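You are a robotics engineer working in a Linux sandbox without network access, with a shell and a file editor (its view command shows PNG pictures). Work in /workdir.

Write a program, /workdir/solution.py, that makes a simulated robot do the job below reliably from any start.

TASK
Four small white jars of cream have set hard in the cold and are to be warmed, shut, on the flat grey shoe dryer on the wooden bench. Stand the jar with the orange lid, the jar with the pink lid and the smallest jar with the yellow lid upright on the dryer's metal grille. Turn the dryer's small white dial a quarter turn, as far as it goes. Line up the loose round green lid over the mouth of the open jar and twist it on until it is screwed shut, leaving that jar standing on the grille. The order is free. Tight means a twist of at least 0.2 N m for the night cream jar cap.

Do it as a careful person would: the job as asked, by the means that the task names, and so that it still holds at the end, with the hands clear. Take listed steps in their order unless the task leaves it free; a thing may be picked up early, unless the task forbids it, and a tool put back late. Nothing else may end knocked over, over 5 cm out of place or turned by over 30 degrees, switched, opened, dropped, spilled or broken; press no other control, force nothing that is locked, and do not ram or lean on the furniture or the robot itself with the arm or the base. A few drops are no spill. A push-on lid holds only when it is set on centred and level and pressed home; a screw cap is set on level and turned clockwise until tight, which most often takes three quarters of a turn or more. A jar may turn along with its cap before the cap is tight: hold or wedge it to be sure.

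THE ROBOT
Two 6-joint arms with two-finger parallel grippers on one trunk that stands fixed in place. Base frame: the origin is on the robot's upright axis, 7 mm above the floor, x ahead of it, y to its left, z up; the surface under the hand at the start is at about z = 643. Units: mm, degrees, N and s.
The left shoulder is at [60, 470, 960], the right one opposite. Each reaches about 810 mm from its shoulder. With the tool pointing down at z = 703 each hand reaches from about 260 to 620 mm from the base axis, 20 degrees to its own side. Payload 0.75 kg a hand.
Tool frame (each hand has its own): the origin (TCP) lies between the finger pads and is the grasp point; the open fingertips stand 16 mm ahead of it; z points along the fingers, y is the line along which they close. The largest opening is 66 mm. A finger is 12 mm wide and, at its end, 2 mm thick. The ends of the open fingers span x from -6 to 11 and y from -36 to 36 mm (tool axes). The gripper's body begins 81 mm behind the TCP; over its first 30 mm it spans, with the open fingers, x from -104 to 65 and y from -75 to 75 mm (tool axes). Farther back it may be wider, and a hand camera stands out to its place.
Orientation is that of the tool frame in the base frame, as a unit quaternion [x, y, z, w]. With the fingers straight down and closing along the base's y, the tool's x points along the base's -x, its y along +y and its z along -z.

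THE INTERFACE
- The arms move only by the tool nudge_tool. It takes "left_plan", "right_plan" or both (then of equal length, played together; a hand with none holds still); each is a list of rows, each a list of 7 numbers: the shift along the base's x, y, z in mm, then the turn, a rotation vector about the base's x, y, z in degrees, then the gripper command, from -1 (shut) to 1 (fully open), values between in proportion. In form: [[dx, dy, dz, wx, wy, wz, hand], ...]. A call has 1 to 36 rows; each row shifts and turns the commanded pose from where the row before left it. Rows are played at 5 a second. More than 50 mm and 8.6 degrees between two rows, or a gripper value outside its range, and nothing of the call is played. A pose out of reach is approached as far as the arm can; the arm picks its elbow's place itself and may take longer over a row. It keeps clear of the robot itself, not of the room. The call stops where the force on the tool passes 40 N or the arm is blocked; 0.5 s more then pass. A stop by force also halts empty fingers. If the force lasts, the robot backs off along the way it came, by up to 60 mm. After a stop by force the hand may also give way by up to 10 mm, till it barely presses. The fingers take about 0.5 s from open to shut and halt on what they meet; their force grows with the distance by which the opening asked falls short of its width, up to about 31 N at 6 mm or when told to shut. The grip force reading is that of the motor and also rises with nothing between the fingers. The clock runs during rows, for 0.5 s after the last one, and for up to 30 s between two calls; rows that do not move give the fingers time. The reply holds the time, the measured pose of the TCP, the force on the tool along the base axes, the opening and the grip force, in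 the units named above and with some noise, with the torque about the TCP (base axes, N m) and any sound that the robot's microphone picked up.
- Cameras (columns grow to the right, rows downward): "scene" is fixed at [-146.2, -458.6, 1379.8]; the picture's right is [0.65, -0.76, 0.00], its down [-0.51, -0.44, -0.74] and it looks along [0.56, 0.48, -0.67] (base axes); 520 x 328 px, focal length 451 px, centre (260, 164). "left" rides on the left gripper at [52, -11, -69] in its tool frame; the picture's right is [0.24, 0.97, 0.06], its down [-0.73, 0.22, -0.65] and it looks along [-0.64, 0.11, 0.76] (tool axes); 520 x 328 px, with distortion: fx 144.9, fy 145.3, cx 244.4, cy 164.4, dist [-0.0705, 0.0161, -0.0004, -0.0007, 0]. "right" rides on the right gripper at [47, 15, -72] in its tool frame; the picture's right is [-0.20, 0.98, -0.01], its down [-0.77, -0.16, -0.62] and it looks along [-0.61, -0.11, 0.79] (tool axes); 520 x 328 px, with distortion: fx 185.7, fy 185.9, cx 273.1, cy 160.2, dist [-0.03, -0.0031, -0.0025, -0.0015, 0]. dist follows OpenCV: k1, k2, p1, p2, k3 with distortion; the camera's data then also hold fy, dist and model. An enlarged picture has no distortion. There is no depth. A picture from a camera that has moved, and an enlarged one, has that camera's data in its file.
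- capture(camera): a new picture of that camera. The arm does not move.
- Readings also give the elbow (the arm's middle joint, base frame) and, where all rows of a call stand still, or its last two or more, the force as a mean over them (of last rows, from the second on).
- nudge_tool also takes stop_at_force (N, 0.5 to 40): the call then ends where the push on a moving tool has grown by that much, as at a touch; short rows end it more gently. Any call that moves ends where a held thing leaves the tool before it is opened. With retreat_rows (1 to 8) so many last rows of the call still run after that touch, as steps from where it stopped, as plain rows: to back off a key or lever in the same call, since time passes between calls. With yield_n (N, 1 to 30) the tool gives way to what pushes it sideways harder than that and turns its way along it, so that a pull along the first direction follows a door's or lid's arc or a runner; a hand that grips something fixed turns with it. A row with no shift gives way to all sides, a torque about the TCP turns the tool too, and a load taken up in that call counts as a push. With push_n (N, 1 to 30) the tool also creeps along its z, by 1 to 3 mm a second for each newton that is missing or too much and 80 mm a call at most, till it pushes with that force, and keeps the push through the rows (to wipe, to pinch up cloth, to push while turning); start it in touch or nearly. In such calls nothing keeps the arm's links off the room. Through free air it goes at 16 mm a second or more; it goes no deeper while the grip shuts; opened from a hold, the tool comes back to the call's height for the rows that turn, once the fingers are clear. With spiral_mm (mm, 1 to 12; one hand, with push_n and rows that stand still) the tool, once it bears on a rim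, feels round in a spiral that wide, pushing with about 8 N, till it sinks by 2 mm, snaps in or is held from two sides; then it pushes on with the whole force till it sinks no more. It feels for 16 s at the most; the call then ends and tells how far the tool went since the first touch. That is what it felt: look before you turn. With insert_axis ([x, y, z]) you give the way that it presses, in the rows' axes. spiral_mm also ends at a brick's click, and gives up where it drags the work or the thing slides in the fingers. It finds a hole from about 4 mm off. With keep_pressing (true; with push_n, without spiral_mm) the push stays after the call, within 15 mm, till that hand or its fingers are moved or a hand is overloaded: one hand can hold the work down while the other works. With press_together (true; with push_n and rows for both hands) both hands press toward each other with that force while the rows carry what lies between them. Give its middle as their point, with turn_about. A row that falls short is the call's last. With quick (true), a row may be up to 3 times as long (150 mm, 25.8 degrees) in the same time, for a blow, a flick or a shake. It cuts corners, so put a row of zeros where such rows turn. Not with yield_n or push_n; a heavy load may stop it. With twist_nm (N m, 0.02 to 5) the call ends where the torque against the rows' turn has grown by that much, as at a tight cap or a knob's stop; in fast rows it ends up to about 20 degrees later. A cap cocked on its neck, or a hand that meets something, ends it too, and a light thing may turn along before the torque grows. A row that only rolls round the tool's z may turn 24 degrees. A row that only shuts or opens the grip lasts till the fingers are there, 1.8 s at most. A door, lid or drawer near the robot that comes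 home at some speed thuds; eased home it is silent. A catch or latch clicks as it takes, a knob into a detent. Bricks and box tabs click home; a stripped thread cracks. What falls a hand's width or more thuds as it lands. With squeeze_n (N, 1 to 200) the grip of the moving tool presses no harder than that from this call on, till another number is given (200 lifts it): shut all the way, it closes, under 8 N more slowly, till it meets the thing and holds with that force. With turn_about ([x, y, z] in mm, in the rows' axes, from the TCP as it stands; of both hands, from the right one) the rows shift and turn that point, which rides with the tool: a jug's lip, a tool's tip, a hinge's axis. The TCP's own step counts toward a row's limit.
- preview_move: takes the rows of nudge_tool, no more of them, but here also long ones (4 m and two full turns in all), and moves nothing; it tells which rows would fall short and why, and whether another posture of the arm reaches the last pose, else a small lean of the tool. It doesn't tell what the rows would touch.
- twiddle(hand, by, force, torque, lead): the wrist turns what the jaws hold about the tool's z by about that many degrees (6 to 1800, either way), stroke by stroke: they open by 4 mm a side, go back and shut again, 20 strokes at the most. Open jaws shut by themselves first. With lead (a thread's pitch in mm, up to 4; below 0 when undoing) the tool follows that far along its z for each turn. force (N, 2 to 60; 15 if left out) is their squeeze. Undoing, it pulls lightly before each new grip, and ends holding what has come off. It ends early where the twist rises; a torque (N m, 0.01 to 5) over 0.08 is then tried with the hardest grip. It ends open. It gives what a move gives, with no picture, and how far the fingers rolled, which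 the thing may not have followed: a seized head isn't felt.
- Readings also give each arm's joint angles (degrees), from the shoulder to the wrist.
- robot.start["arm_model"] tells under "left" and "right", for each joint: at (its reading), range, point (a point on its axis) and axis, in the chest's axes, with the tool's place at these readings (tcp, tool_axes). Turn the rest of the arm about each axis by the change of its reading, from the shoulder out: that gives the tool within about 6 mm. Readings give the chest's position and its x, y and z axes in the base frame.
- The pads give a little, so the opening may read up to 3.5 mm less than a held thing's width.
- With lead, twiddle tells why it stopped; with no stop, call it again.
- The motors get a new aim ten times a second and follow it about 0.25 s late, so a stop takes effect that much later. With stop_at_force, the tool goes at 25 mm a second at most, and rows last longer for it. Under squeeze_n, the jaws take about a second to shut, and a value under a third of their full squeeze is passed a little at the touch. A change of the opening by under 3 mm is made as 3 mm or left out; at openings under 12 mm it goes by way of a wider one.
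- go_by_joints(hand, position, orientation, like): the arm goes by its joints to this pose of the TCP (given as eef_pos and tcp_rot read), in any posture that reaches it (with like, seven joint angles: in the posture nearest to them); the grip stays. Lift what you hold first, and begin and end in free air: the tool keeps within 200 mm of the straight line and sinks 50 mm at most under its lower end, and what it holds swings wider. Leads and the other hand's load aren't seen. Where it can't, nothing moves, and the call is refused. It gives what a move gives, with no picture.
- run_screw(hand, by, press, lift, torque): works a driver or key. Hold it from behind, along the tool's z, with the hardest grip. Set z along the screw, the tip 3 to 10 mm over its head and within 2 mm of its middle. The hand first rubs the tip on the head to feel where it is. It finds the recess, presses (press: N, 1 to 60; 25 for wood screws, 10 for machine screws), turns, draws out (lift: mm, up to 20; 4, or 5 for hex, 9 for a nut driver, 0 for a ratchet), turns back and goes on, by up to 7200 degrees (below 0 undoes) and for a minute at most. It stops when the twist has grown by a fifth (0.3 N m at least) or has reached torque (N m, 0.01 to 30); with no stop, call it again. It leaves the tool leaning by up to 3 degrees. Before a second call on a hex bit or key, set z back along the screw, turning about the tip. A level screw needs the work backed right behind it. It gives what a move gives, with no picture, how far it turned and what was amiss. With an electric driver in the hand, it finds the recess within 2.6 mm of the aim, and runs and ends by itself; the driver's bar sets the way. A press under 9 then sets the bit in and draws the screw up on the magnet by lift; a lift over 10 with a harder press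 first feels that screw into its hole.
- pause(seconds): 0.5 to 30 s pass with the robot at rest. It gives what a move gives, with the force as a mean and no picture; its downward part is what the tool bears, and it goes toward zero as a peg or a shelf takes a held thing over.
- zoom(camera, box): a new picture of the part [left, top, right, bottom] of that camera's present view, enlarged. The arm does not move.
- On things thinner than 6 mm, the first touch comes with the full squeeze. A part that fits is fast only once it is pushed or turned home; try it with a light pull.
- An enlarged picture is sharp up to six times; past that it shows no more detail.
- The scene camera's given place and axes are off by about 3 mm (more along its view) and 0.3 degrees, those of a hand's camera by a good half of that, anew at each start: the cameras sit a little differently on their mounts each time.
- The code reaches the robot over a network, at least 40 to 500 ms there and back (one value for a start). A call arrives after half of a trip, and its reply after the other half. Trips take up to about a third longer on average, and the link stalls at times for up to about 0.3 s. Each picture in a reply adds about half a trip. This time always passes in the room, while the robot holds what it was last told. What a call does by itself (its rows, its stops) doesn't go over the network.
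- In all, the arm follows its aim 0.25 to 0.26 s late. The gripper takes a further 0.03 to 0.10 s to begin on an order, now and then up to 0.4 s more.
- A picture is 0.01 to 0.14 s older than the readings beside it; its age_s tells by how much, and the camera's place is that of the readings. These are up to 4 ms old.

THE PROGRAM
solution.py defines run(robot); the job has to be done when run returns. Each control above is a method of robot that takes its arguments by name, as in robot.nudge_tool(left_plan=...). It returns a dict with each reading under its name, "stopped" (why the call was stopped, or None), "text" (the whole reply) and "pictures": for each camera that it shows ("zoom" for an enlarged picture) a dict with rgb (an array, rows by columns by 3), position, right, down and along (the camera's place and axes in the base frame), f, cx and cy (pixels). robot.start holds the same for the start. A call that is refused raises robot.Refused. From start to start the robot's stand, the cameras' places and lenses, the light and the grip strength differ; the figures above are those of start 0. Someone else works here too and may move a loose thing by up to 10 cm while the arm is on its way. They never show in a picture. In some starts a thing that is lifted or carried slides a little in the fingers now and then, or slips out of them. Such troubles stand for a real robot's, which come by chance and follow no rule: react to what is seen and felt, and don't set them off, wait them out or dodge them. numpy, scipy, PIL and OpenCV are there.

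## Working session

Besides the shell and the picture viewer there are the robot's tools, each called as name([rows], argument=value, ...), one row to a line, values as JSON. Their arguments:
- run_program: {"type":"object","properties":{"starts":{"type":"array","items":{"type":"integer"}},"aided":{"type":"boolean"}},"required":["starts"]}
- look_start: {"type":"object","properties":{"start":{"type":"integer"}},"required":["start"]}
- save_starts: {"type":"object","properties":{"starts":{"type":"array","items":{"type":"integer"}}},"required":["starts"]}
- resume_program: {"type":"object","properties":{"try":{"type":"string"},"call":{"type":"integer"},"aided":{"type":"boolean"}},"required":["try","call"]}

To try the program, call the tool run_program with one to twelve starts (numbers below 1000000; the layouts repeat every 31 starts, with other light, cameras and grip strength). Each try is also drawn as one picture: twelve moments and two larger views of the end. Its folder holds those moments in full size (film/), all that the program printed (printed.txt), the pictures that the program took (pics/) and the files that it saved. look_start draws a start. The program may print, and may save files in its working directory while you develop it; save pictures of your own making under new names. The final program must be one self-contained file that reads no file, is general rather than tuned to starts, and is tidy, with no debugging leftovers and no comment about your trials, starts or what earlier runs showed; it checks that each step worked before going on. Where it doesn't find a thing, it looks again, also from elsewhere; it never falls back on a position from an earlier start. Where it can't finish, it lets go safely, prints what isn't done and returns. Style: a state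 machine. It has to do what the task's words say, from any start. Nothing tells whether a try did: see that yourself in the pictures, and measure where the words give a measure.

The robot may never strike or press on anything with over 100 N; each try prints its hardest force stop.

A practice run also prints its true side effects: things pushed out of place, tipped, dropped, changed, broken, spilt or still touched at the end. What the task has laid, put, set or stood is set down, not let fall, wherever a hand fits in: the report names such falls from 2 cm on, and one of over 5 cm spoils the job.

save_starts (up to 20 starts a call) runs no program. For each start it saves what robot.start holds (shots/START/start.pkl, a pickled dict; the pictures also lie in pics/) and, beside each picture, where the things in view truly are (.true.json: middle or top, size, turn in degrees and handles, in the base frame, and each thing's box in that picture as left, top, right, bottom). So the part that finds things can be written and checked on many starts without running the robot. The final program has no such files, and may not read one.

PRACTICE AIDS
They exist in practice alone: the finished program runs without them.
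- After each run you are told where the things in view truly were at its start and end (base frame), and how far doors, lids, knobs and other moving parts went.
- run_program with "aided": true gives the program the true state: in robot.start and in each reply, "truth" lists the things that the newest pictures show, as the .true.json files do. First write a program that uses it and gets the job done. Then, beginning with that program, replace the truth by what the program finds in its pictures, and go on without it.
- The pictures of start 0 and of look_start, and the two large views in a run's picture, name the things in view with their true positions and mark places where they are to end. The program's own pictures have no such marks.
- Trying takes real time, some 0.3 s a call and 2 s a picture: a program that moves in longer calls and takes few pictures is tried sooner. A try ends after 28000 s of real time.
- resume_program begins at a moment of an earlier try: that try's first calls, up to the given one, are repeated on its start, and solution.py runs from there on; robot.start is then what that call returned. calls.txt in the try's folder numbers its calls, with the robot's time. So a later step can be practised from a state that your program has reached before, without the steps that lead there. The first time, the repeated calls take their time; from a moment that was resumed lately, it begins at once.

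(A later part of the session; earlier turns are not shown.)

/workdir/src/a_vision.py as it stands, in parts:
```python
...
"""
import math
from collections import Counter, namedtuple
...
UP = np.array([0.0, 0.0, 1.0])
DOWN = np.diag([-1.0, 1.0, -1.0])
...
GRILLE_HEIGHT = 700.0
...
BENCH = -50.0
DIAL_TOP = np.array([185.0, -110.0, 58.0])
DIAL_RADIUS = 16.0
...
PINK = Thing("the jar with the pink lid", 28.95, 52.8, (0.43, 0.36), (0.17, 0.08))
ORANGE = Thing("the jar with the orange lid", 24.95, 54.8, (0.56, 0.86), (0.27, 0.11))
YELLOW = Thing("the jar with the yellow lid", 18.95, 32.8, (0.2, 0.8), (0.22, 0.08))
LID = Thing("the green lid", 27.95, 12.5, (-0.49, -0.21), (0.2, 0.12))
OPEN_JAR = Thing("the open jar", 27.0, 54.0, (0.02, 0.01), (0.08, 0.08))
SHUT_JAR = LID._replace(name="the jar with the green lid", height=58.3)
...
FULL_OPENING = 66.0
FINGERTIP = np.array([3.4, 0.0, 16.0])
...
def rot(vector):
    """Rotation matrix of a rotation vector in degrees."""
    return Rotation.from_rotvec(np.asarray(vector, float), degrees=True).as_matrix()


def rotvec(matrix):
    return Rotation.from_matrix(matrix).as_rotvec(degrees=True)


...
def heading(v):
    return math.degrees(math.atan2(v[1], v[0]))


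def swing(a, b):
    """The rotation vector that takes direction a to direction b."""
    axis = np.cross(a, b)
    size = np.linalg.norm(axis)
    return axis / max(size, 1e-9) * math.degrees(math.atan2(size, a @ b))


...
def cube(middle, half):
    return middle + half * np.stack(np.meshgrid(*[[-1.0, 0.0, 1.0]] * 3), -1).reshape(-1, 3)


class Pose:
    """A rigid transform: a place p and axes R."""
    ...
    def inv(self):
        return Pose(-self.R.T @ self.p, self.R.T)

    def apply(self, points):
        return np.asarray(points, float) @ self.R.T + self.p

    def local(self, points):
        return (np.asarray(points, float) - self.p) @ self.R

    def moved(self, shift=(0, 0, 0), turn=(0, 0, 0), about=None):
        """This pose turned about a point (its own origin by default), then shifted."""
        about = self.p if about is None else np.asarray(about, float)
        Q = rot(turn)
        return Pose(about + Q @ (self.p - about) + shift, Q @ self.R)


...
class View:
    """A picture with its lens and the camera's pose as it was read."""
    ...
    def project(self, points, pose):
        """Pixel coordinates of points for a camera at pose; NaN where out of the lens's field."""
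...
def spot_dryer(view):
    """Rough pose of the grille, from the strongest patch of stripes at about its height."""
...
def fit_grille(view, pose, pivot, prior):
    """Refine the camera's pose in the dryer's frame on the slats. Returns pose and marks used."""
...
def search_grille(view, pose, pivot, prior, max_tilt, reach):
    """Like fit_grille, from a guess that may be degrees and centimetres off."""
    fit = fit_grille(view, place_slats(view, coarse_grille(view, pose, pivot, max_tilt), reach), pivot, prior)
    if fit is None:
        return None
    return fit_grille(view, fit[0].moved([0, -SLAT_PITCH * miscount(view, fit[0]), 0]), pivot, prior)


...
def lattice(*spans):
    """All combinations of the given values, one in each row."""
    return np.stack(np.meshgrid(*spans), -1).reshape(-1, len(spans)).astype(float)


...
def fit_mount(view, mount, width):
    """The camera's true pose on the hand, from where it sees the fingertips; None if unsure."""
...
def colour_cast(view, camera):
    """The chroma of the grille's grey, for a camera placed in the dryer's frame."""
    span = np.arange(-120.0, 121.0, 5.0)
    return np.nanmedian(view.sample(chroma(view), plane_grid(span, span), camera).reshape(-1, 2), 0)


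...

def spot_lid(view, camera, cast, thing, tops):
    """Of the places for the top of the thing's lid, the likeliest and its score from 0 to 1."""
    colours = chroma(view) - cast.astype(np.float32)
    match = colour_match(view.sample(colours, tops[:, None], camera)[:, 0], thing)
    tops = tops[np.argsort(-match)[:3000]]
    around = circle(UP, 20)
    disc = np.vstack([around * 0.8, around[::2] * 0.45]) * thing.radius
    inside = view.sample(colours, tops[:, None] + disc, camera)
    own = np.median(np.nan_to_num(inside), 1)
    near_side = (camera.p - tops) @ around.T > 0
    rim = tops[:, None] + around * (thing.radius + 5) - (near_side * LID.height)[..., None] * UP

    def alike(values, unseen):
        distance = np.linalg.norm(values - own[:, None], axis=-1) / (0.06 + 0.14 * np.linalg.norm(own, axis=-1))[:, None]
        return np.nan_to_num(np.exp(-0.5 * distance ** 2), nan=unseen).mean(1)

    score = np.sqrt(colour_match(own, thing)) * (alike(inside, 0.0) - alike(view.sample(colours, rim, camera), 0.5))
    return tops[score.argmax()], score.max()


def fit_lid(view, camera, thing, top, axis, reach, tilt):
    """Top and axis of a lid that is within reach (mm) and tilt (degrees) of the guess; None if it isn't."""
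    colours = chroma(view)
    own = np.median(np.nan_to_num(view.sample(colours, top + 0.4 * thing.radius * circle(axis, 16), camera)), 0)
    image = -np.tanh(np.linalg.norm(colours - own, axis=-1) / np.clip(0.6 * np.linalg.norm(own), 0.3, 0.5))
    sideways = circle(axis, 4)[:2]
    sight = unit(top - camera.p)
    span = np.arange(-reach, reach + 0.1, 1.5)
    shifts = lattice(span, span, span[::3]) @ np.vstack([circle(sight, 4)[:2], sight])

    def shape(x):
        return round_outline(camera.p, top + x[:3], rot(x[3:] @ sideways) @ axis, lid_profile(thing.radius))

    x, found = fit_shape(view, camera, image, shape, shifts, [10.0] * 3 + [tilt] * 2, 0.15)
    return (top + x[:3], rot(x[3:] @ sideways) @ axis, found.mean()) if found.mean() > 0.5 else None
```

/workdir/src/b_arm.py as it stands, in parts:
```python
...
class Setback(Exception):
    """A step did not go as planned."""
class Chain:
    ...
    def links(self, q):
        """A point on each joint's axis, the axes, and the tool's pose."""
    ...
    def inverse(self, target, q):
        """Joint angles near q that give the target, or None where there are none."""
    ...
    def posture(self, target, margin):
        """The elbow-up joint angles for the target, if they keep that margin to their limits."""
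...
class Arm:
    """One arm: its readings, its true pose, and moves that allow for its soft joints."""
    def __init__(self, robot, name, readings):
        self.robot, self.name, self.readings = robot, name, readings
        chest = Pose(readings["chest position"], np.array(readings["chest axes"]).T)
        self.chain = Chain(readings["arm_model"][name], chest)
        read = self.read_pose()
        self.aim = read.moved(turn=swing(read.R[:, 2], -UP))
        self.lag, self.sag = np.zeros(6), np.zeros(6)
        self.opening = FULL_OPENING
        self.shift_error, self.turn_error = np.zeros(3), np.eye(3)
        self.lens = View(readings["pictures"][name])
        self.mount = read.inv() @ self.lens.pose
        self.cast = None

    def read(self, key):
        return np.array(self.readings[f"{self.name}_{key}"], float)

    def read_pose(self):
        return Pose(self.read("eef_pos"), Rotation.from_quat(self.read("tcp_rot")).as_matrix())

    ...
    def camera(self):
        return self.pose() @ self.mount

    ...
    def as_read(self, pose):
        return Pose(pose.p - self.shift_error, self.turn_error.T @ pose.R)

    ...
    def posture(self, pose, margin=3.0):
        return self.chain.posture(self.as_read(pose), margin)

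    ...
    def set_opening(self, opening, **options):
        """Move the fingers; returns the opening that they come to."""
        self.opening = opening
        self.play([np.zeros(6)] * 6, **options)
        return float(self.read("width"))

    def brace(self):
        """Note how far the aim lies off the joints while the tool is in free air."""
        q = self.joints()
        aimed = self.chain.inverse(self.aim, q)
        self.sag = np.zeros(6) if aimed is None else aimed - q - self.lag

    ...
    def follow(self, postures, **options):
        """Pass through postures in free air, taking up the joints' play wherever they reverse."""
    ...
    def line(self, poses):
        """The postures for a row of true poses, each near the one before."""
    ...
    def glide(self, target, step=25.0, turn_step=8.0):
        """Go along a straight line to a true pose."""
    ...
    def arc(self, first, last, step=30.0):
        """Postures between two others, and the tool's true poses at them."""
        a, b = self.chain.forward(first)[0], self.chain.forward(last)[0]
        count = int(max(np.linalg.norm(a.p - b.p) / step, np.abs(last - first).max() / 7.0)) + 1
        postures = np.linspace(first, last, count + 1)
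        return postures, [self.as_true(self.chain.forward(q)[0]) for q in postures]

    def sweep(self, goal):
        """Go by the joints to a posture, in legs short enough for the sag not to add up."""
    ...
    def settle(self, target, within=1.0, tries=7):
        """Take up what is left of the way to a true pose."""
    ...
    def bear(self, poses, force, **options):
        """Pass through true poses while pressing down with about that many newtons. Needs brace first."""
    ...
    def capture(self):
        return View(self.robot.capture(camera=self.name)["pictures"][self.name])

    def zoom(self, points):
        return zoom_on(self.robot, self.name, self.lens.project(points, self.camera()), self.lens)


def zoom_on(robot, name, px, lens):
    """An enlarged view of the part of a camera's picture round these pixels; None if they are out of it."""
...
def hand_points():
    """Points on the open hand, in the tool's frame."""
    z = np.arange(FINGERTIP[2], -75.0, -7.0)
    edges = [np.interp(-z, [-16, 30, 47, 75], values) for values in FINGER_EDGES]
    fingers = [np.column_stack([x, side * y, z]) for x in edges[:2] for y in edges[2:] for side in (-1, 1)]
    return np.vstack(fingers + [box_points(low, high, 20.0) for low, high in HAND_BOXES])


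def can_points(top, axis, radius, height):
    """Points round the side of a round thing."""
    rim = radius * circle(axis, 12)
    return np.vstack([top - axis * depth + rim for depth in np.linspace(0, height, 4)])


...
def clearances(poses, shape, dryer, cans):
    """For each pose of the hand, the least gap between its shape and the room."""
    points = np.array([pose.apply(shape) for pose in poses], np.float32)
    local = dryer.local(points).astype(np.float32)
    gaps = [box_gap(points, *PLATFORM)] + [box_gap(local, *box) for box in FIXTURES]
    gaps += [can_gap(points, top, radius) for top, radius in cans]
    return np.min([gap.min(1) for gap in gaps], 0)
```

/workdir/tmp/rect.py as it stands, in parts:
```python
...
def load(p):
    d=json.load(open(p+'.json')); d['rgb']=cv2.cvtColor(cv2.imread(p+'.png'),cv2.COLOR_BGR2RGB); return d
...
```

```bash
cd /workdir && cat > src/c_job.py <<'EOF'


# ----------------------------------------------------------------------------------- job

Load = namedtuple("Load", "thing top axis")
HAND = hand_points()
LEANS = (0, 8, 16, 22, 28, 34, 42, -16, -28)
MOST_TRIES = 4
SCREW_STRETCH = 565.0
THREAD_START = 61.2
TIGHT = 0.2

SHUT_STEP = "screw the green lid on tight"
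DIAL_STEP = "turn the dial as far as it goes"
JAR_STEPS = {f"stand {jar.name} on the grille": jar for jar in (ORANGE, YELLOW, PINK)}
STEPS = [SHUT_STEP, *JAR_STEPS, DIAL_STEP]


class State(Enum):
    SURVEY = auto()
    CHOOSE = auto()
    FIND_LID = auto()
    READY_OPEN_JAR = auto()
    TAKE_LID = auto()
    SET_LID = auto()
    SCREW = auto()
    TIGHTEN = auto()
    PUT_BACK = auto()
    TAKE_JAR = auto()
    STAND_JAR = auto()
    TURN_DIAL = auto()
    INSPECT = auto()
    RECOVER = auto()
    FINISH = auto()
    END = auto()


def stance(point, anchor, yaw, tilt=DOWN):
    """The pose of the hand that has its anchor (in the tool's frame) at the point."""
    R = rot([0, 0, yaw]) @ tilt
    return Pose(point - R @ anchor, R)


def backed_off(pose, distance):
    return pose.moved(-distance * pose.R[:, 2])


def yaw_of(pose):
    return heading(pose.R[:, 1]) - 90.0


def apart(a, b):
    return float(np.linalg.norm((a - b)[:2]))


class Job:
    """The state machine. Each state is a method that returns the next state."""

    def __init__(self, robot):
        self.robot = robot
        readings = dict(robot.start)
        self.arms = [Arm(robot, name, readings) for name in ("left", "right")]
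        self.scene_lens = View(readings["pictures"]["scene"])
        self.dryer = None
        self.arm = None
        self.load = None
        self.places = {}
        self.home = None
        self.step = None
        self.done = set()
        self.tries = Counter()

    def run(self):
        state = State.SURVEY
        while state is not State.END:
            try:
                state = getattr(self, state.name.lower())()
            except (Setback, self.robot.Refused) as trouble:
                print(f"{state.name}: {trouble}")
                self.tries[state] += 1
                state = self.after_setback(state)

    def after_setback(self, state):
        if state is State.FINISH:
            return State.END
        if state is State.SURVEY:
            return State.SURVEY if self.tries[state] < MOST_TRIES else State.FINISH
        return State.CHOOSE if state is State.RECOVER else State.RECOVER

    # ------------------------------------------------------------------------ planning

    def cans(self, skip=None):
        """The things that stand about, as (top, radius)."""
        known = {DIAL_STEP: (self.dryer.apply(DIAL_TOP), DIAL_RADIUS)}
        known.update({thing: (top, thing.radius) for thing, top in self.places.items()})
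        return [can for key, can in known.items() if key != skip]

    def shape(self):
        """Points on the working hand and on what it holds."""
        if self.load is None:
            return HAND
        thing, top, axis = self.load
        return np.vstack([HAND, can_points(top, axis, thing.radius, thing.height)])

    def plan(self, arms, spots, anchor, tilts, skip=None, roll=0.0, lead=45.0):
        """The arm and pose that best bring the anchor to one of the spots, clear of the room.

        Spots and tilts come with their costs; roll is the wanted yaw against the arm's own heading.
        """
        options = []
        for arm, (spot, spot_cost), (tilt, tilt_cost) in itertools.product(arms, spots, tilts):
            for turn in np.arange(-150.0, 151.0, 15.0):
                pose = stance(spot, anchor, arm.azimuth(spot) + turn, tilt)
                stretch = arm.stretch(pose)
                if stretch < 600.0:
                    cost = (spot_cost + tilt_cost + 0.05 * abs(turn - roll) + 0.4 * max(stretch - 550.0, 0.0)
                            + 4.0 * (arm is not self.arm))
                    options.append((cost, arm, pose))
        options = sorted(options, key=lambda option: option[0])[:600]
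        if options:
            gaps = np.min([clearances([backed_off(pose, back) for _, _, pose in options], HAND, self.dryer,
                                      self.cans(skip)) for back in (0.0, lead)], 0)
            costs = np.array([option[0] for option in options]) + 2.5 * (18.0 - gaps).clip(0)
            for i in np.argsort(costs):
                _, arm, pose = options[i]
                if gaps[i] > 2.0 and all(arm.posture(backed_off(pose, back)) is not None for back in (0.0, lead)):
                    return arm, pose
        raise Setback("there is no clear way to bring a hand there")

    def plan_over(self, arms, spots, anchor, leans=LEANS, **options):
        """Like plan, for an empty hand that should lean as little as it can."""
        tilts = [(rot([0, -lean, 0]) @ DOWN, 0.5 * abs(lean)) for lean in leans]
        return self.plan(arms, spots, anchor, tilts, **options)

    def free_spots(self, cost):
        """Places on the grille with room round them, each with its cost."""
        spots = self.dryer.apply(lattice(np.arange(-100.0, 101.0, 20.0), np.arange(-110.0, 111.0, 20.0), [0.0]))
        room = np.min([np.linalg.norm((spots - top)[:, :2], axis=1) - radius for top, radius in self.cans()], 0)
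        return [(spot, cost(spot) + 0.5 * max(70.0 - gap, 0.0)) for spot, gap in zip(spots, room) if gap > 45.0]

    def upright(self):
        """The hand's tilt at which its load is upright, and the load's foot in the tool's frame."""
        thing, top, axis = self.load
        return rot(swing(DOWN @ axis, UP)) @ DOWN, top - axis * thing.height

    # -------------------------------------------------------------------------- moving

    def travel(self, goal):
        """Bring the working hand to a pose, over everything in its way but no higher than needed."""
        arm, start, shape = self.arm, self.arm.pose(), self.shape()
        for height in np.arange(min(start.p[2], goal.p[2]), 1050.0, 10.0):
            high = [pose.moved(UP * max(height - pose.p[2], 0.0)) for pose in (start, goal)]
            first, last = arm.chain.inverse(arm.as_read(high[0]), arm.joints()), arm.posture(high[1], 1.0)
            if first is None or last is None:
                continue
            gaps = clearances(arm.arc(first, last)[1], shape, self.dryer, self.cans())
            if gaps.min() > 20.0:
                break
        else:
            raise Setback("there is no clear way across")
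        if high[0].p[2] > start.p[2]:
            arm.glide(high[0], step=15.0)
            arm.settle(high[0], 5.0)
        arm.sweep(last)
        arm.settle(high[1], 4.0)
        if high[1].p[2] > goal.p[2]:
            arm.glide(goal, step=15.0)
        arm.settle(goal, 2.0)

    def park(self, arm, nth=0):
        """Draw an arm back to where it hides least of the bench from the scene camera."""
        eye = self.scene_lens.pose.p
        sights = self.dryer.apply(lattice([-200, -100, 0, 100, 200, 300], [-120, 0, 100], [0])) - eye
        sights /= np.linalg.norm(sights, axis=1, keepdims=True)
        inward = -np.sign(arm.chain.shoulder[1])
        options = []
        for azimuth in inward * np.array([-25.0, 0.0, 30.0, 60.0, 90.0]):
            pose = stance(arm.chain.shoulder + rot([0, 0, azimuth]) @ [230.0, 0.0, 30.0], np.zeros(3), azimuth)
            joints = arm.chain.links(arm.posture(pose))[0]
            corners = np.vstack([joints[[1, 2, 4]], pose.p]) - eye
            body = np.vstack([np.linspace(a, b, 8) for a, b in zip(corners, corners[1:])])
            misses = np.linalg.norm(np.cross(body[:, None], sights), axis=-1).min(0)
            options.append(((130.0 - misses).clip(0).sum() + 0.1 * abs(azimuth), pose))
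        self.arm = arm
        self.travel(sorted(options, key=lambda option: option[0])[nth][1])
        self.arm = None

    def use(self, arm):
        """Make this the working arm, with the other one out of its way."""
        if self.arm not in (None, arm):
            self.park(self.arm)
        self.arm = arm
        if arm.cast is None:
            self.calibrate()

    def take(self, thing, arms, leans=LEANS):
        """Grip a thing by its top and lift it a little."""
        depth = FINGERTIP[2] - min(thing.height - 2.0, 19.0)
        grasp = self.hover(thing, arms, np.array([FINGERTIP[0], 0.0, depth]), leans)
        arm = self.arm
        arm.glide(grasp, step=6.0)
        arm.settle(grasp, 1.5, tries=3)
        width = arm.set_opening(0.0, squeeze_n=200)
        if not -6.5 < width - 2 * thing.radius < 2.0:
            raise Setback(f"the fingers have not got {thing.name}")
        hand = arm.pose()
        self.load = Load(thing, hand.local(self.places.pop(thing)) * [1, 0, 1], UP @ hand.R)
        arm.glide(hand.moved(UP * 20.0), step=8.0)
        self.check_load()

    def stand(self, spots):
        """Set the load down, upright, on one of the spots, and draw the open hand off it."""
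        arm, thing = self.arm, self.load.thing
        tilt, foot = self.upright()
        pose = self.plan([arm], [(spot + UP * 10.0, cost) for spot, cost in spots], foot, [(tilt, 0.0)], lead=25.0)[1]
        spot, yaw = pose.apply(foot) - UP * 10.0, heading((pose.R @ tilt.T)[:, 0])
        self.travel(pose.moved(UP * 15.0))
        self.register()
        self.check_load()
        tilt, foot = self.upright()
        pose = stance(spot, foot, yaw, tilt)
        arm.settle(pose.moved(UP * 10.0), 1.5)
        for depth in (5.0, 9.0, 13.0):
            arm.glide(pose.moved(-UP * depth), step=3.0)
            if arm.pose().p[2] > pose.p[2] - depth + 2.5:
                break
        self.places[thing] = arm.pose().apply(self.load.top)
        self.let_go()

    def let_go(self):
        self.load = None
        self.arm.set_opening(FULL_OPENING)
        self.arm.glide(self.arm.pose().moved(UP * 40.0), step=12.0)

    # ------------------------------------------------------------------------- looking

    def read_scene(self):
        """Note where the scene camera shows the dryer and the things whose places are not known."""
        lens = self.scene_lens
        px = lens.project(self.dryer.apply(lattice([-260, 380], [-190, 170], [BENCH, 60])), lens.pose)
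        view = zoom_on(self.robot, "scene", px, lens)
        prior = np.array([30.0, 30.0, 30.0, 0.1, 0.1, 10.0])
        fit = view and search_grille(view, self.dryer.inv() @ view.pose, np.zeros(3), prior, 0.0, 90.0)
        if not fit:
            return False
        seen = view.pose @ fit[0].inv()
        if all(arm.cast is None for arm in self.arms):
            self.dryer = Pose(seen.p, rot([0, 0, heading(seen.R[:, 0])]))
        self.note_things(view, self.dryer @ fit[0], colour_cast(view, fit[0]))
        return True

    def standing_places(self, thing):
        """Where the top of the thing can be, and how unlikely each place is."""
        places = lattice(np.arange(-300.0, 421.0, 3.0), np.arange(-240.0, 201.0, 3.0), [0.0])
        on_dryer = (np.abs(places[:, 0] - 35.0) < 185.0) & (np.abs(places[:, 1]) < 160.0)
        places[:, 2] = np.where(on_dryer, 0.0, BENCH) + thing.height
        possible = ~on_dryer | (places[:, 0] < 150.0 - 0.8 * thing.radius)
        doubt = 0.25 * (on_dryer == (thing in JAR_STEPS.values()))
        return self.dryer.apply(places[possible]), doubt[possible]

    def note_things(self, view, camera, cast):
        """Note the rough places of the missing things that a view shows."""
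        sightings = []
        for thing in self.wanted():
            tops, doubt = self.standing_places(thing)
            finder = spot_mouth if thing is OPEN_JAR else spot_lid
            sightings.append((*finder(view, camera, cast, thing, tops, doubt), thing))
        for top, score, thing in sorted(sightings, key=lambda sighting: -sighting[1]):
            if score > 0.3 and all(apart(top, other) > 35.0 for other in self.places.values()):
                self.places[thing] = top

    def wanted(self):
        """The things that are neither held nor known to be somewhere."""
        held = self.load and self.load.thing
        shut = SHUT_JAR in self.places or held is SHUT_JAR
        things = [*JAR_STEPS.values()] + ([] if shut else [LID, OPEN_JAR])
        return [thing for thing in things if thing not in self.places and thing is not held]

    def find(self, thing):
        """The rough place of a thing: as noted, from the scene camera, or from a hand over the bench."""
        if thing not in self.places:
            self.read_scene()
        lookouts = [(300, -70, BENCH), (-200, -70, BENCH), (0, -60, 0), (320, 60, BENCH), (-200, 70, BENCH), (0, 70, 0)]
        for lookout in self.dryer.apply(lookouts):
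            if thing in self.places:
                break
            try:
                arm, pose = self.plan_over(self.arms, [(lookout, 0.0)], np.array([-40.0, 0.0, 190.0]), lead=0.0)
            except Setback:
                continue
            self.use(arm)
            self.travel(pose)
            self.note_things(arm.capture(), arm.camera(), arm.cast)
        if thing not in self.places:
            raise Setback(f"{thing.name} is not to be seen")
        return self.places[thing]

    def calibrate(self):
        """Learn how the working hand's camera sits and where the hand truly is, over the grille."""
        arm = self.arm
        spots = [(self.dryer.apply([u, v, 0.0]), 0.1 * math.hypot(u, v + 20)) for u in (-60, 0, 60) for v in (-70, -20)]
        for roll in (0.0, 50.0, -50.0, 100.0):
            self.travel(self.plan_over([arm], spots, np.array([-42.0, 0.0, 110.0]), roll=roll, lead=0.0)[1])
            view = arm.zoom(arm.pose().apply(lattice([-14, 20], [-48, 48], [-8, 22])))
            mount = view and fit_mount(view, arm.read_pose().inv() @ view.pose, float(arm.read("width")))
            if not mount:
                continue
            arm.mount, view, hand = mount, arm.capture(), self.dryer.inv() @ arm.pose()
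            fit = search_grille(view, hand @ mount, hand.p, np.array([20.0] * 3 + [4.0] * 3), 8.0, 40.0)
            if fit and fit[1] > 80 and fit[2] > 4:
                arm.correct(self.dryer @ fit[0] @ mount.inv())
                arm.cast = colour_cast(view, fit[0])
                return
        raise Setback("the hand's camera does not make out the fingers and the grille")

    def register(self):
        """Bring the hand's true pose up to date, if enough of the grille is in view."""
        arm, hand = self.arm, self.dryer.inv() @ self.arm.pose()
        fit = fit_grille(arm.capture(), hand @ arm.mount, hand.p, np.array([2.0] * 3 + [0.5] * 3))
        if fit and fit[1] > 50:
            arm.correct(self.dryer @ fit[0] @ arm.mount.inv())

    def measure(self, thing, top, reach):
        """The exact top of an upright thing that is within reach of the given one; None if it isn't."""
        arm = self.arm
        view = arm.zoom(top + lattice(*[[-thing.radius - reach, thing.radius + reach]] * 2, [-20.0, 5.0]))
        if view is None:
            return None
        span = np.arange(-reach, reach + 0.1, 2.0)
        finder, fitter = (spot_mouth, fit_mouth) if thing is OPEN_JAR else (spot_lid, fit_lid)
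        rough, score = finder(view, arm.camera(), arm.cast, thing, top + lattice(span, span, [0.0]), 0.0)
        fit = fitter(view, arm.camera(), thing, rough, UP, 4.5, 2.0) if score > 0.2 else None
        return fit[0] if fit and abs(fit[0][2] - top[2]) < 9.0 else None

    def hover(self, thing, arms, anchor, leans=LEANS, roll=0.0):
        """Line the open hand up just short of a thing. Returns the pose with the anchor at its top."""
        spare = max(10.0 - thing.height + FINGERTIP[2] - anchor[2], 0.0)
        for _ in range(4):
            top = self.find(thing)
            arm, pose = self.plan_over(arms, [(top + UP * spare, 0.0)], anchor, leans, skip=thing, roll=roll)
            self.use(arm)
            pose = pose.moved(-UP * spare)
            self.travel(backed_off(pose, 62.0))
            self.register()
            seen = self.measure(thing, top, 30.0)
            if seen is not None and apart(seen, top) < 8.0:
                arm.settle(backed_off(pose.moved(seen - top), FINGERTIP[2] - anchor[2] + 12.0), 1.5)
                seen = self.measure(thing, seen, 8.0)
                if seen is not None:
                    self.places[thing], pose = seen, pose.moved(seen - top)
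                    arm.settle(backed_off(pose, FINGERTIP[2] - anchor[2] + 6.0))
                    return pose
            if seen is not None:
                self.places[thing] = seen
            else:
                del self.places[thing]
                arm.glide(backed_off(pose, 110.0))
                self.note_things(arm.capture(), arm.camera(), arm.cast)
        raise Setback(f"{thing.name} is not where it seemed to be")

    def check_load(self):
        """Make sure that the load is still in the fingers, and see how it sits there."""
        arm, (thing, top, axis) = self.arm, self.load
        if arm.read("width") < 2 * thing.radius - 12.0:
            self.load = None
            raise Setback(f"{thing.name} has slipped out")
        if thing is OPEN_JAR:
            return
        view = arm.zoom(arm.pose().apply(cube(top, thing.radius + 10.0)))
        fit = view and fit_lid(view, arm.mount, thing, top, axis, 9.0, 10.0)
        if fit:
            self.load = Load(thing, fit[0], fit[1] if np.linalg.norm(swing(axis, fit[1])) > 2.5 else axis)

    def stands_on_grille(self, thing, top):
        u, v, z = self.dryer.local(top)
        return abs(u) < 140.0 - thing.radius and abs(v) < 150.0 - thing.radius and abs(z - thing.height) < 4.0

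    # -------------------------------------------------------------------------- states

    def survey(self):
        view = View(self.robot.capture(camera="scene")["pictures"]["scene"])
        self.dryer = spot_dryer(view) or Pose([600.0, 0.0, GRILLE_HEIGHT], rot([0, 0, -90.0]))
        for arm in self.arms:
            self.park(arm, self.tries[State.SURVEY])
        if not self.read_scene():
            raise Setback("the dryer is not to be seen")
        return State.CHOOSE

    def choose(self):
        open_steps = [step for step in STEPS if step not in self.done and self.tries[step] < MOST_TRIES]
        if not open_steps:
            return State.FINISH
        self.step = open_steps[0]
        self.tries[self.step] += 1
        return {SHUT_STEP: State.READY_OPEN_JAR, DIAL_STEP: State.TURN_DIAL}.get(self.step, State.TAKE_JAR)

    def ready_open_jar(self):
        """Bring the open jar to where the hand that fetches the lid can stand upright over it."""
        lid, jar = self.find(LID), self.find(OPEN_JAR)
        arm = min(self.arms, key=lambda arm: apart(arm.chain.shoulder, lid))
        self.home = jar if self.home is None else self.home

        def stretch(point):
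            return arm.stretch(stance(np.r_[point[:2], self.dryer.p[2] + 65.0], np.zeros(3), 0.0))

        if stretch(jar) > SCREW_STRETCH:
            self.take(OPEN_JAR, [arm])
            spots = self.free_spots(lambda spot: 0.3 * apart(spot, jar))
            self.stand([(spot, cost) for spot, cost in spots if stretch(spot) < SCREW_STRETCH - 15.0])
        self.use(arm)
        return State.TAKE_LID

    def take_lid(self):
        self.take(LID, [self.arm], leans=(0,))
        return State.SET_LID

    def set_lid(self):
        """Hook the tilted lid over the jar's neck, which centres the jar, then level it and press it on."""
        arm = self.arm
        mouth = self.find(OPEN_JAR)
        yaw = arm.azimuth(mouth) + 155.0
        tilt, foot = self.upright()
        self.travel(stance(mouth, np.array([15.0, 65.0, 70.0]), yaw, tilt))
        self.register()
        mouth = self.measure(OPEN_JAR, mouth, 30.0)
        if mouth is None:
            del self.places[OPEN_JAR]
            raise Setback("the open jar is not where it was")
        self.places[OPEN_JAR] = mouth
        self.check_load()
        tilt, foot = self.upright()
        level = stance(mouth, foot, yaw, tilt)
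        side = rot([0, 0, yaw])[:, 1]
        hook = level.moved(turn=12.0 * np.cross(UP, side), about=mouth)
        arm.glide(hook.moved(6.0 * side + 22.0 * UP))
        arm.settle(hook.moved(6.0 * side + 9.0 * UP))
        arm.settle(hook.moved(6.0 * side + 1.5 * UP))
        arm.glide(hook.moved(-3.0 * side + 1.5 * UP), step=1.5)
        arm.glide(level.moved(-6.0 * side - 3.5 * UP), turn_step=2.0)
        arm.brace()
        for force in (3.0, 8.0, 12.0):
            self.press(foot, [yaw], force, tilt)
        sunk = mouth[2] - arm.pose().apply(foot)[2]
        if sunk < 3.0:
            raise Setback("the lid has not gone over the neck")
        return State.SCREW

    def press(self, anchor, yaws, force, tilt=DOWN):
        """Bear down where the anchor is, while turning about it through the yaws."""
        point = self.arm.pose().apply(anchor)
        stopped = self.arm.bear([stance(point, anchor, yaw, tilt) for yaw in yaws], force)
        if stopped:
            raise Setback(stopped)

    def screw(self):
        """Turn the gripped lid clockwise as far as the wrist goes; at the end the jar turns along."""
        arm = self.arm
        tilt, foot = self.upright()
        start = yaw_of(arm.pose())
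        for turned in np.arange(0.0, 300.0, 30.0):
            self.press(foot, start - turned - np.linspace(6.0, 30.0, 5), 14.0, tilt)
        self.press(foot, [start - 300.0], 1.0, tilt)
        del self.places[OPEN_JAR]
        self.places[SHUT_JAR] = arm.pose().apply(self.load.top)
        self.let_go()
        return State.TIGHTEN

    def tighten(self):
        """Hold the jar down with the fingertips on its lid, and twist until the jar itself slips round."""
        arm = self.arm
        pose = self.hover(SHUT_JAR, [arm], FINGERTIP, leans=(0,), roll=90.0)
        arm.set_opening(46.0)
        arm.settle(pose.moved(UP * 2.0), 1.5)
        arm.brace()
        yaw, force, twists = yaw_of(pose), 24.0, []
        for gentle in (3.0, 8.0, 16.0, force):
            self.press(FINGERTIP, [yaw], gentle)
        for _ in range(10):
            force += float(np.clip(0.6 * (31.0 - arm.read("force")[2]), -4.0, 2.0))
            self.press(FINGERTIP, yaw - np.linspace(3.0, 15.0, 5), force)
            yaw -= 15.0
            twists.append(arm.twist())
        self.press(FINGERTIP, [yaw], 1.0)
        self.places[SHUT_JAR] = arm.pose().apply(FINGERTIP)
        arm.glide(arm.pose().moved(UP * 40.0), step=8.0)
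        arm.set_opening(FULL_OPENING)
        twist = float(np.median(twists[-7:]))
        print(f"the lid took a twist of {twist:.2f} N m")
        if twist < TIGHT + 0.05:
            raise Setback("the lid is not surely tight")
        return State.PUT_BACK

    def put_back(self):
        if apart(self.places[SHUT_JAR], self.home) > 30.0:
            self.take(SHUT_JAR, [self.arm])
            self.stand([(np.r_[self.home[:2], self.dryer.p[2]], 0.0)])
        self.done.add(self.step)
        return State.CHOOSE

    def take_jar(self):
        self.take(JAR_STEPS[self.step], self.arms)
        return State.STAND_JAR

    def stand_jar(self):
        jar, start = self.load.thing, self.arm.pose().p
        self.stand(self.free_spots(lambda spot: 0.05 * apart(spot, start) + 0.1 * max(apart(spot, self.dryer.p) - 70.0, 0.0)))
        top = self.measure(jar, self.places[jar], 12.0)
        if top is None or not self.stands_on_grille(jar, top):
            del self.places[jar]
            raise Setback(f"{jar.name} is not seen standing on the grille")
        self.places[jar] = top
        self.done.add(self.step)
        return State.CHOOSE

    def turn_dial(self):
        top = self.dryer.apply(DIAL_TOP)
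        anchor = FINGERTIP - 11.0 * UP
        arm, pose = self.plan_over(self.arms, [(top, 0.0)], anchor, leans=(0,), skip=DIAL_STEP, roll=60.0)
        self.use(arm)
        self.travel(backed_off(pose, 45.0))
        self.register()
        top, angle = self.read_dial(top)
        pose = stance(top, anchor, yaw_of(pose))
        arm.settle(backed_off(pose, 18.0))
        arm.settle(pose, 1.2, tries=4)
        width = arm.set_opening(0.0, squeeze_n=14)
        if abs(width - 2 * DIAL_RADIUS) > 6.0:
            raise Setback("the fingers have not got the dial")
        top = arm.pose().apply(anchor)
        turns = np.arange(3.0, 90.0 - angle + 16.0, 3.0)
        arm.follow(arm.line([stance(top, anchor, yaw_of(pose) - turn) for turn in turns]), twist_nm=0.2)
        self.let_go()
        self.travel(backed_off(pose, 45.0))
        angle = self.read_dial(top)[1]
        print(f"the dial stands at {angle:.0f} degrees")
        if angle < 84.0:
            raise Setback("the dial has not gone all the way")
        self.done.add(self.step)
        return State.CHOOSE

    def recover(self):
        if self.arm is not None:
            if self.load is not None:
                self.check_load()
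                start = self.arm.pose().p
                self.stand(self.free_spots(lambda spot: 0.3 * apart(spot, start)))
            else:
                self.let_go()
        return State.CHOOSE

    def finish(self):
        for step in STEPS:
            if step not in self.done:
                print(f"Not done: {step}")
        if self.arm is not None:
            self.park(self.arm)
        return State.END


def run(robot):
    Job(robot).run()
EOF
sed -i 's/^import math$/import itertools\nimport math/' src/a_vision.py
python3 - <<'EOF'
s=open('/workdir/src/a_vision.py').read()
s=s.replace('''def spot_lid(view, camera, cast, thing, tops):
    """Of the places for the top of the thing's lid, the likeliest and its score from 0 to 1."""''','''def spot_lid(view, camera, cast, thing, tops, doubt):
    """Of the places for the top of the thing's lid, the likeliest and its score, up to 1."""''')
s=s.replace('''    tops = tops[np.argsort(-match)[:3000]]
''','''    likely = np.argsort(doubt - match)[:3000]
    tops, doubt = tops[likely], np.broadcast_to(doubt, match.shape)[likely]
''')
s=s.replace("    return tops[score.argmax()], score.max()\n","    best = (score - doubt).argmax()\n    return tops[best], score[best]\n")
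s=s.replace("lattice(span, span, span[::3]) @","lattice(span, span, np.arange(-9.0, 9.1, 3.0)) @")
open('/workdir/src/a_vision.py','w').write(s)
EOF
cp src/x_dev.py tmp/x_dev_old.py
cat > src/x_dev.py <<'EOF'


import pickle, time, os
np.set_printoptions(precision=1,suppress=True,linewidth=250)
LOG=open('log.txt','w'); DATA=[]; JOB=None
_print=print
def log(*a): _print(*a,file=LOG,flush=True)
def print(*a): _print(*a); log('>>',*a)
NAMES={PINK:'face cream jar cap',ORANGE:'chest rub jar cap',YELLOW:'lip balm jar cap',LID:'night cream jar cap',SHUT_JAR:'night cream jar cap',OPEN_JAR:'night cream jar'}
TRUTH={}
def upd(r):
    for t in r.get('truth') or []: TRUTH[t['name']]=t
def true_dryer():
    g=TRUTH['shoe dryer grille']; return Pose(g['top'],rot([0,0,g['yaw']]))
def true_top(thing):
    t=TRUTH.get(NAMES[thing])
    if t is None or 'shoe dryer grille' not in TRUTH: return None
    return JOB.dryer.apply(true_dryer().local(np.array(t['centre'])+UP*(27 if thing is OPEN_JAR else 6.25)))
def err(thing,p):
    t=true_top(thing)
    return None if t is None or p is None else (p-t)@JOB.dryer.R
def short(thing): return thing.name.split()[-2]+('J' if thing is SHUT_JAR else '')
class Proxy:
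    def __init__(s,r): s.r=r; s.start=r.start; s.Refused=r.Refused; s.n=0; s.t=0; upd(r.start)
    def __getattr__(s,k):
        def f(**a):
            out=getattr(s.r,k)(**a); s.n+=1; s.t=out.get('t',s.t); upd(out)
            if out.get('stopped'): log('   STOP call',s.n,out['stopped'][:150])
            return out
        return f
def hook(cls,name,after):
    old=getattr(cls,name) if cls else globals()[name]
    def f(*a,**k):
        r=old(*a,**k); after(r,*a,**k); return r
    setattr(cls,name,f) if cls else globals().__setitem__(name,f)
def rel():
    j,c=TRUTH.get('night cream jar'),TRUTH.get('night cream jar cap')
    if not(j and c): return ''
    D=true_dryer(); return f"jar {D.local(j['centre']).round()[:2]} cap {D.local(c['centre']).round()} t{c['tilt']} rel {int((j['yaw']-c['yaw'])%360)}"
for st in State:
    if hasattr(Job,st.name.lower()) and st is not State.CHOOSE:
        def mk(st,old):
            def f(self):
                log('==',st.name,'call',self.robot.n,'t',self.robot.t,'cpu',round(time.process_time())); return old(self)
            return f
        setattr(Job,st.name.lower(),mk(st,getattr(Job,st.name.lower())))
hook(Job,'measure',lambda r,s,th,top,reach: log('  measure',short(th),None if r is None else s.dryer.local(r),'err',err(th,r)))
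hook(Job,'note_things',lambda r,s,*a: log('  noted',*[f'{short(t)}{s.dryer.local(p).round()[:2]}e{None if err(t,p) is None else int(np.linalg.norm(err(t,p)))}' for t,p in s.places.items()]))
hook(Job,'plan',lambda r,s,*a,**k: log('  plan',r[0].name,s.dryer.local(r[1].p).round(),'lean',round(math.degrees(math.acos(-r[1].R[2,2].clip(-1,1)))),'q',r[0].posture(r[1]).round(),'gap',clearances([r[1]],HAND,s.dryer,s.cans(k.get('skip')))[0].round()))
hook(Job,'check_load',lambda r,s: log('  load',s.load.top,s.load.axis*57,'w',s.arm.read('width'),'err',err(s.load.thing,s.arm.pose().apply(s.load.top))))
hook(Job,'press',lambda r,s,a,y,f,*t: log('  press',round(f),s.dryer.local(s.arm.pose().apply(a)),'F',s.arm.read('force').round(),'tw %.2f'%s.arm.twist(),rel()))
hook(None,'fit_lid',lambda r,v,c,th,*a: (r is None or r[2]<.65) and log('   fit_lid weak',short(th),r and r[2]))
_correct=Arm.correct
def correct(s,pose):
    p=s.pose(); log('  correct',pose.p-p.p,rotvec(pose.R@p.R.T)); _correct(s,pose)
Arm.correct=correct
def keep(tag,view,camera,*more):
    D=JOB.dryer.inv(); c=D@camera
    DATA.append(dict(tag=tag,pic=dict(rgb=view.rgb,position=c.p,right=c.R[:,0],down=c.R[:,1],along=c.R[:,2],f=view.f[0],fy=view.f[1],cx=view.centre[0],cy=view.centre[1],dist=view.dist),more=more,truth=dict(TRUTH)))
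if 'spot_mouth' not in globals():
    def spot_mouth(view,camera,cast,thing,tops,doubt):
        keep('spot',view,camera,cast); return true_top(thing),1.0
    def fit_mouth(view,camera,thing,top,*a): return true_top(thing),UP,1.0
if not hasattr(Job,'read_dial'):
    def read_dial(s,top):
        v=s.arm.zoom(cube(top,32.)); keep('dial',v,s.arm.camera()); d=TRUTH['shoe dryer dial']
        log('  dial',d['now'],'tw',s.arm.twist()); return s.dryer.apply(DIAL_TOP),d['now']
    Job.read_dial=read_dial
def run(robot):
    global JOB
    JOB=Job(Proxy(robot))
    try: JOB.run()
    finally:
        log('end call',JOB.robot.n,'t',JOB.robot.t,'cpu',round(time.process_time()),rel()); pickle.dump(DATA,open('data.pkl','wb'))
EOF
cat > tmp/mk.sh <<'EOF'
#!/bin/bash
cd /workdir; cat src/a_vision.py src/b_arm.py src/c_job.py > solution.py
[ "$1" != final ] && cat src/x_dev.py $1 >> solution.py
python3 -m py_compile solution.py
EOF
bash tmp/mk.sh
```

```text
(no output)
```

run_program(starts=[2], aided=true)

```text
start 2: the program ran to its end; ended at 618 s after 532 calls; force stops 0; side effects: jar tipped; jar on the floor; cap of jar on the floor; jar was dropped, not set down; cap of jar was dropped, not set down; picture: runs/017_start2/film.png
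truly, at the start (base frame, mm): chest rub jar middle [361.0, -437.0, 668.0], turned -160.0 degrees; shoe dryer grille top [480.0, -119.0, 692.0], turned -89.0 degrees; lip balm jar middle [481.0, -418.0, 657.0], turned -178.0 degrees; face cream jar middle [358.0, 75.0, 667.0], turned -175.0 degrees; shoe dryer dial middle [374.0, -307.0, 741.0], turned to 0.0 degrees (shut 0.0, open 90.0); night cream jar middle [384.0, -41.0, 719.0], turned -179.0 degrees; face cream jar cap middle [358.0, 75.0, 689.0], turned -175.0 degrees; chest rub jar cap middle [361.0, -437.0, 691.0], turned -160.0 degrees; lip balm jar cap middle [481.0, -418.0, 669.0], turned -178.0 degrees; shoe polisher switch middle [399.0, -591.0, 732.0], slid to -0.0 (shut 0.0, open 12.0); shoe dryer plug middle [709.0, -394.0, 842.0], turned -89.0 degrees; shoe dryer middle [481.0, -154.0, 687.0], turned -89.0 degrees; night cream jar cap middle [387.0, -211.0, 698.0], turned -179.0 degrees; shoe polisher middle [478.0, -690.0, 742.0], turned -89.0 degrees; rubber duck middle [619.0, 78.0, 680.0], turned 157.0 degrees; shoe dryer cord middle [684.0, -379.0, 698.0]
truly, at the end (base frame, mm): chest rub jar middle [452.0, -180.0, 718.0], turned -129.0 degrees; shoe dryer grille top [481.0, -120.0, 692.0], turned -89.0 degrees; lip balm jar middle [536.0, -197.0, 707.0], turned -153.0 degrees; face cream jar middle [668.0, 130.0, 20.0], turned -103.0 degrees; shoe dryer dial middle [375.0, -307.0, 741.0], turned to 90.0 degrees (shut 0.0, open 90.0); night cream jar middle [398.0, -74.0, 719.0], turned -173.0 degrees; shoe polisher switch middle [399.0, -591.0, 732.0], slid to -0.0 (shut 0.0, open 12.0); shoe polisher middle [478.0, -690.0, 742.0], turned -89.0 degrees; chest rub jar cap middle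 [452.0, -180.0, 741.0], turned -129.0 degrees; polisher brush middle [479.0, -764.0, 777.0], turned to -0.0 degrees (shut 0.0, open 360.0); shoe dryer plug middle [709.0, -394.0, 842.0], turned -89.0 degrees; lip balm jar cap middle [536.0, -197.0, 719.0], turned -153.0 degrees
truly, parts that move: shoe dryer dial turns from 0 (shut) to 90 (open) degrees: 0 at the start, 0 to 90 on the way, 90 at the end; shoe polisher switch slides from 0 (shut) to 12 (open) mm: -0 at the start, -0 to -0 on the way, -0 at the end; polisher brush turns from 0 (shut) to 360 (open) degrees: -0 at the start, -0 to -0 on the way, -0 at the end
SCREW: stopped in row 8 (right hand): the held thing left the tool; the commanded pose is now the measured one
RECOVER: the green lid has slipped out
TAKE_LID: the green lid is not where it seemed to be
TAKE_LID: the green lid is not where it seemed to be
TAKE_LID: the green lid is not where it seemed to be
STAND_JAR: the jar with the orange lid is not seen standing on the grille
STAND_JAR: there is no clear way across
STAND_JAR: there is no clear way to bring a hand there
RECOVER: there is no clear way to bring a hand there
TAKE_JAR: the jar with the pink lid is not to be seen
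TAKE_JAR: there is no clear way to bring a hand there
TAKE_JAR: there is no clear way to bring a hand there
the dial stands at 90 degrees
Not done: screw the green lid on tight
Not done: stand the jar with the pink lid on the grille
```

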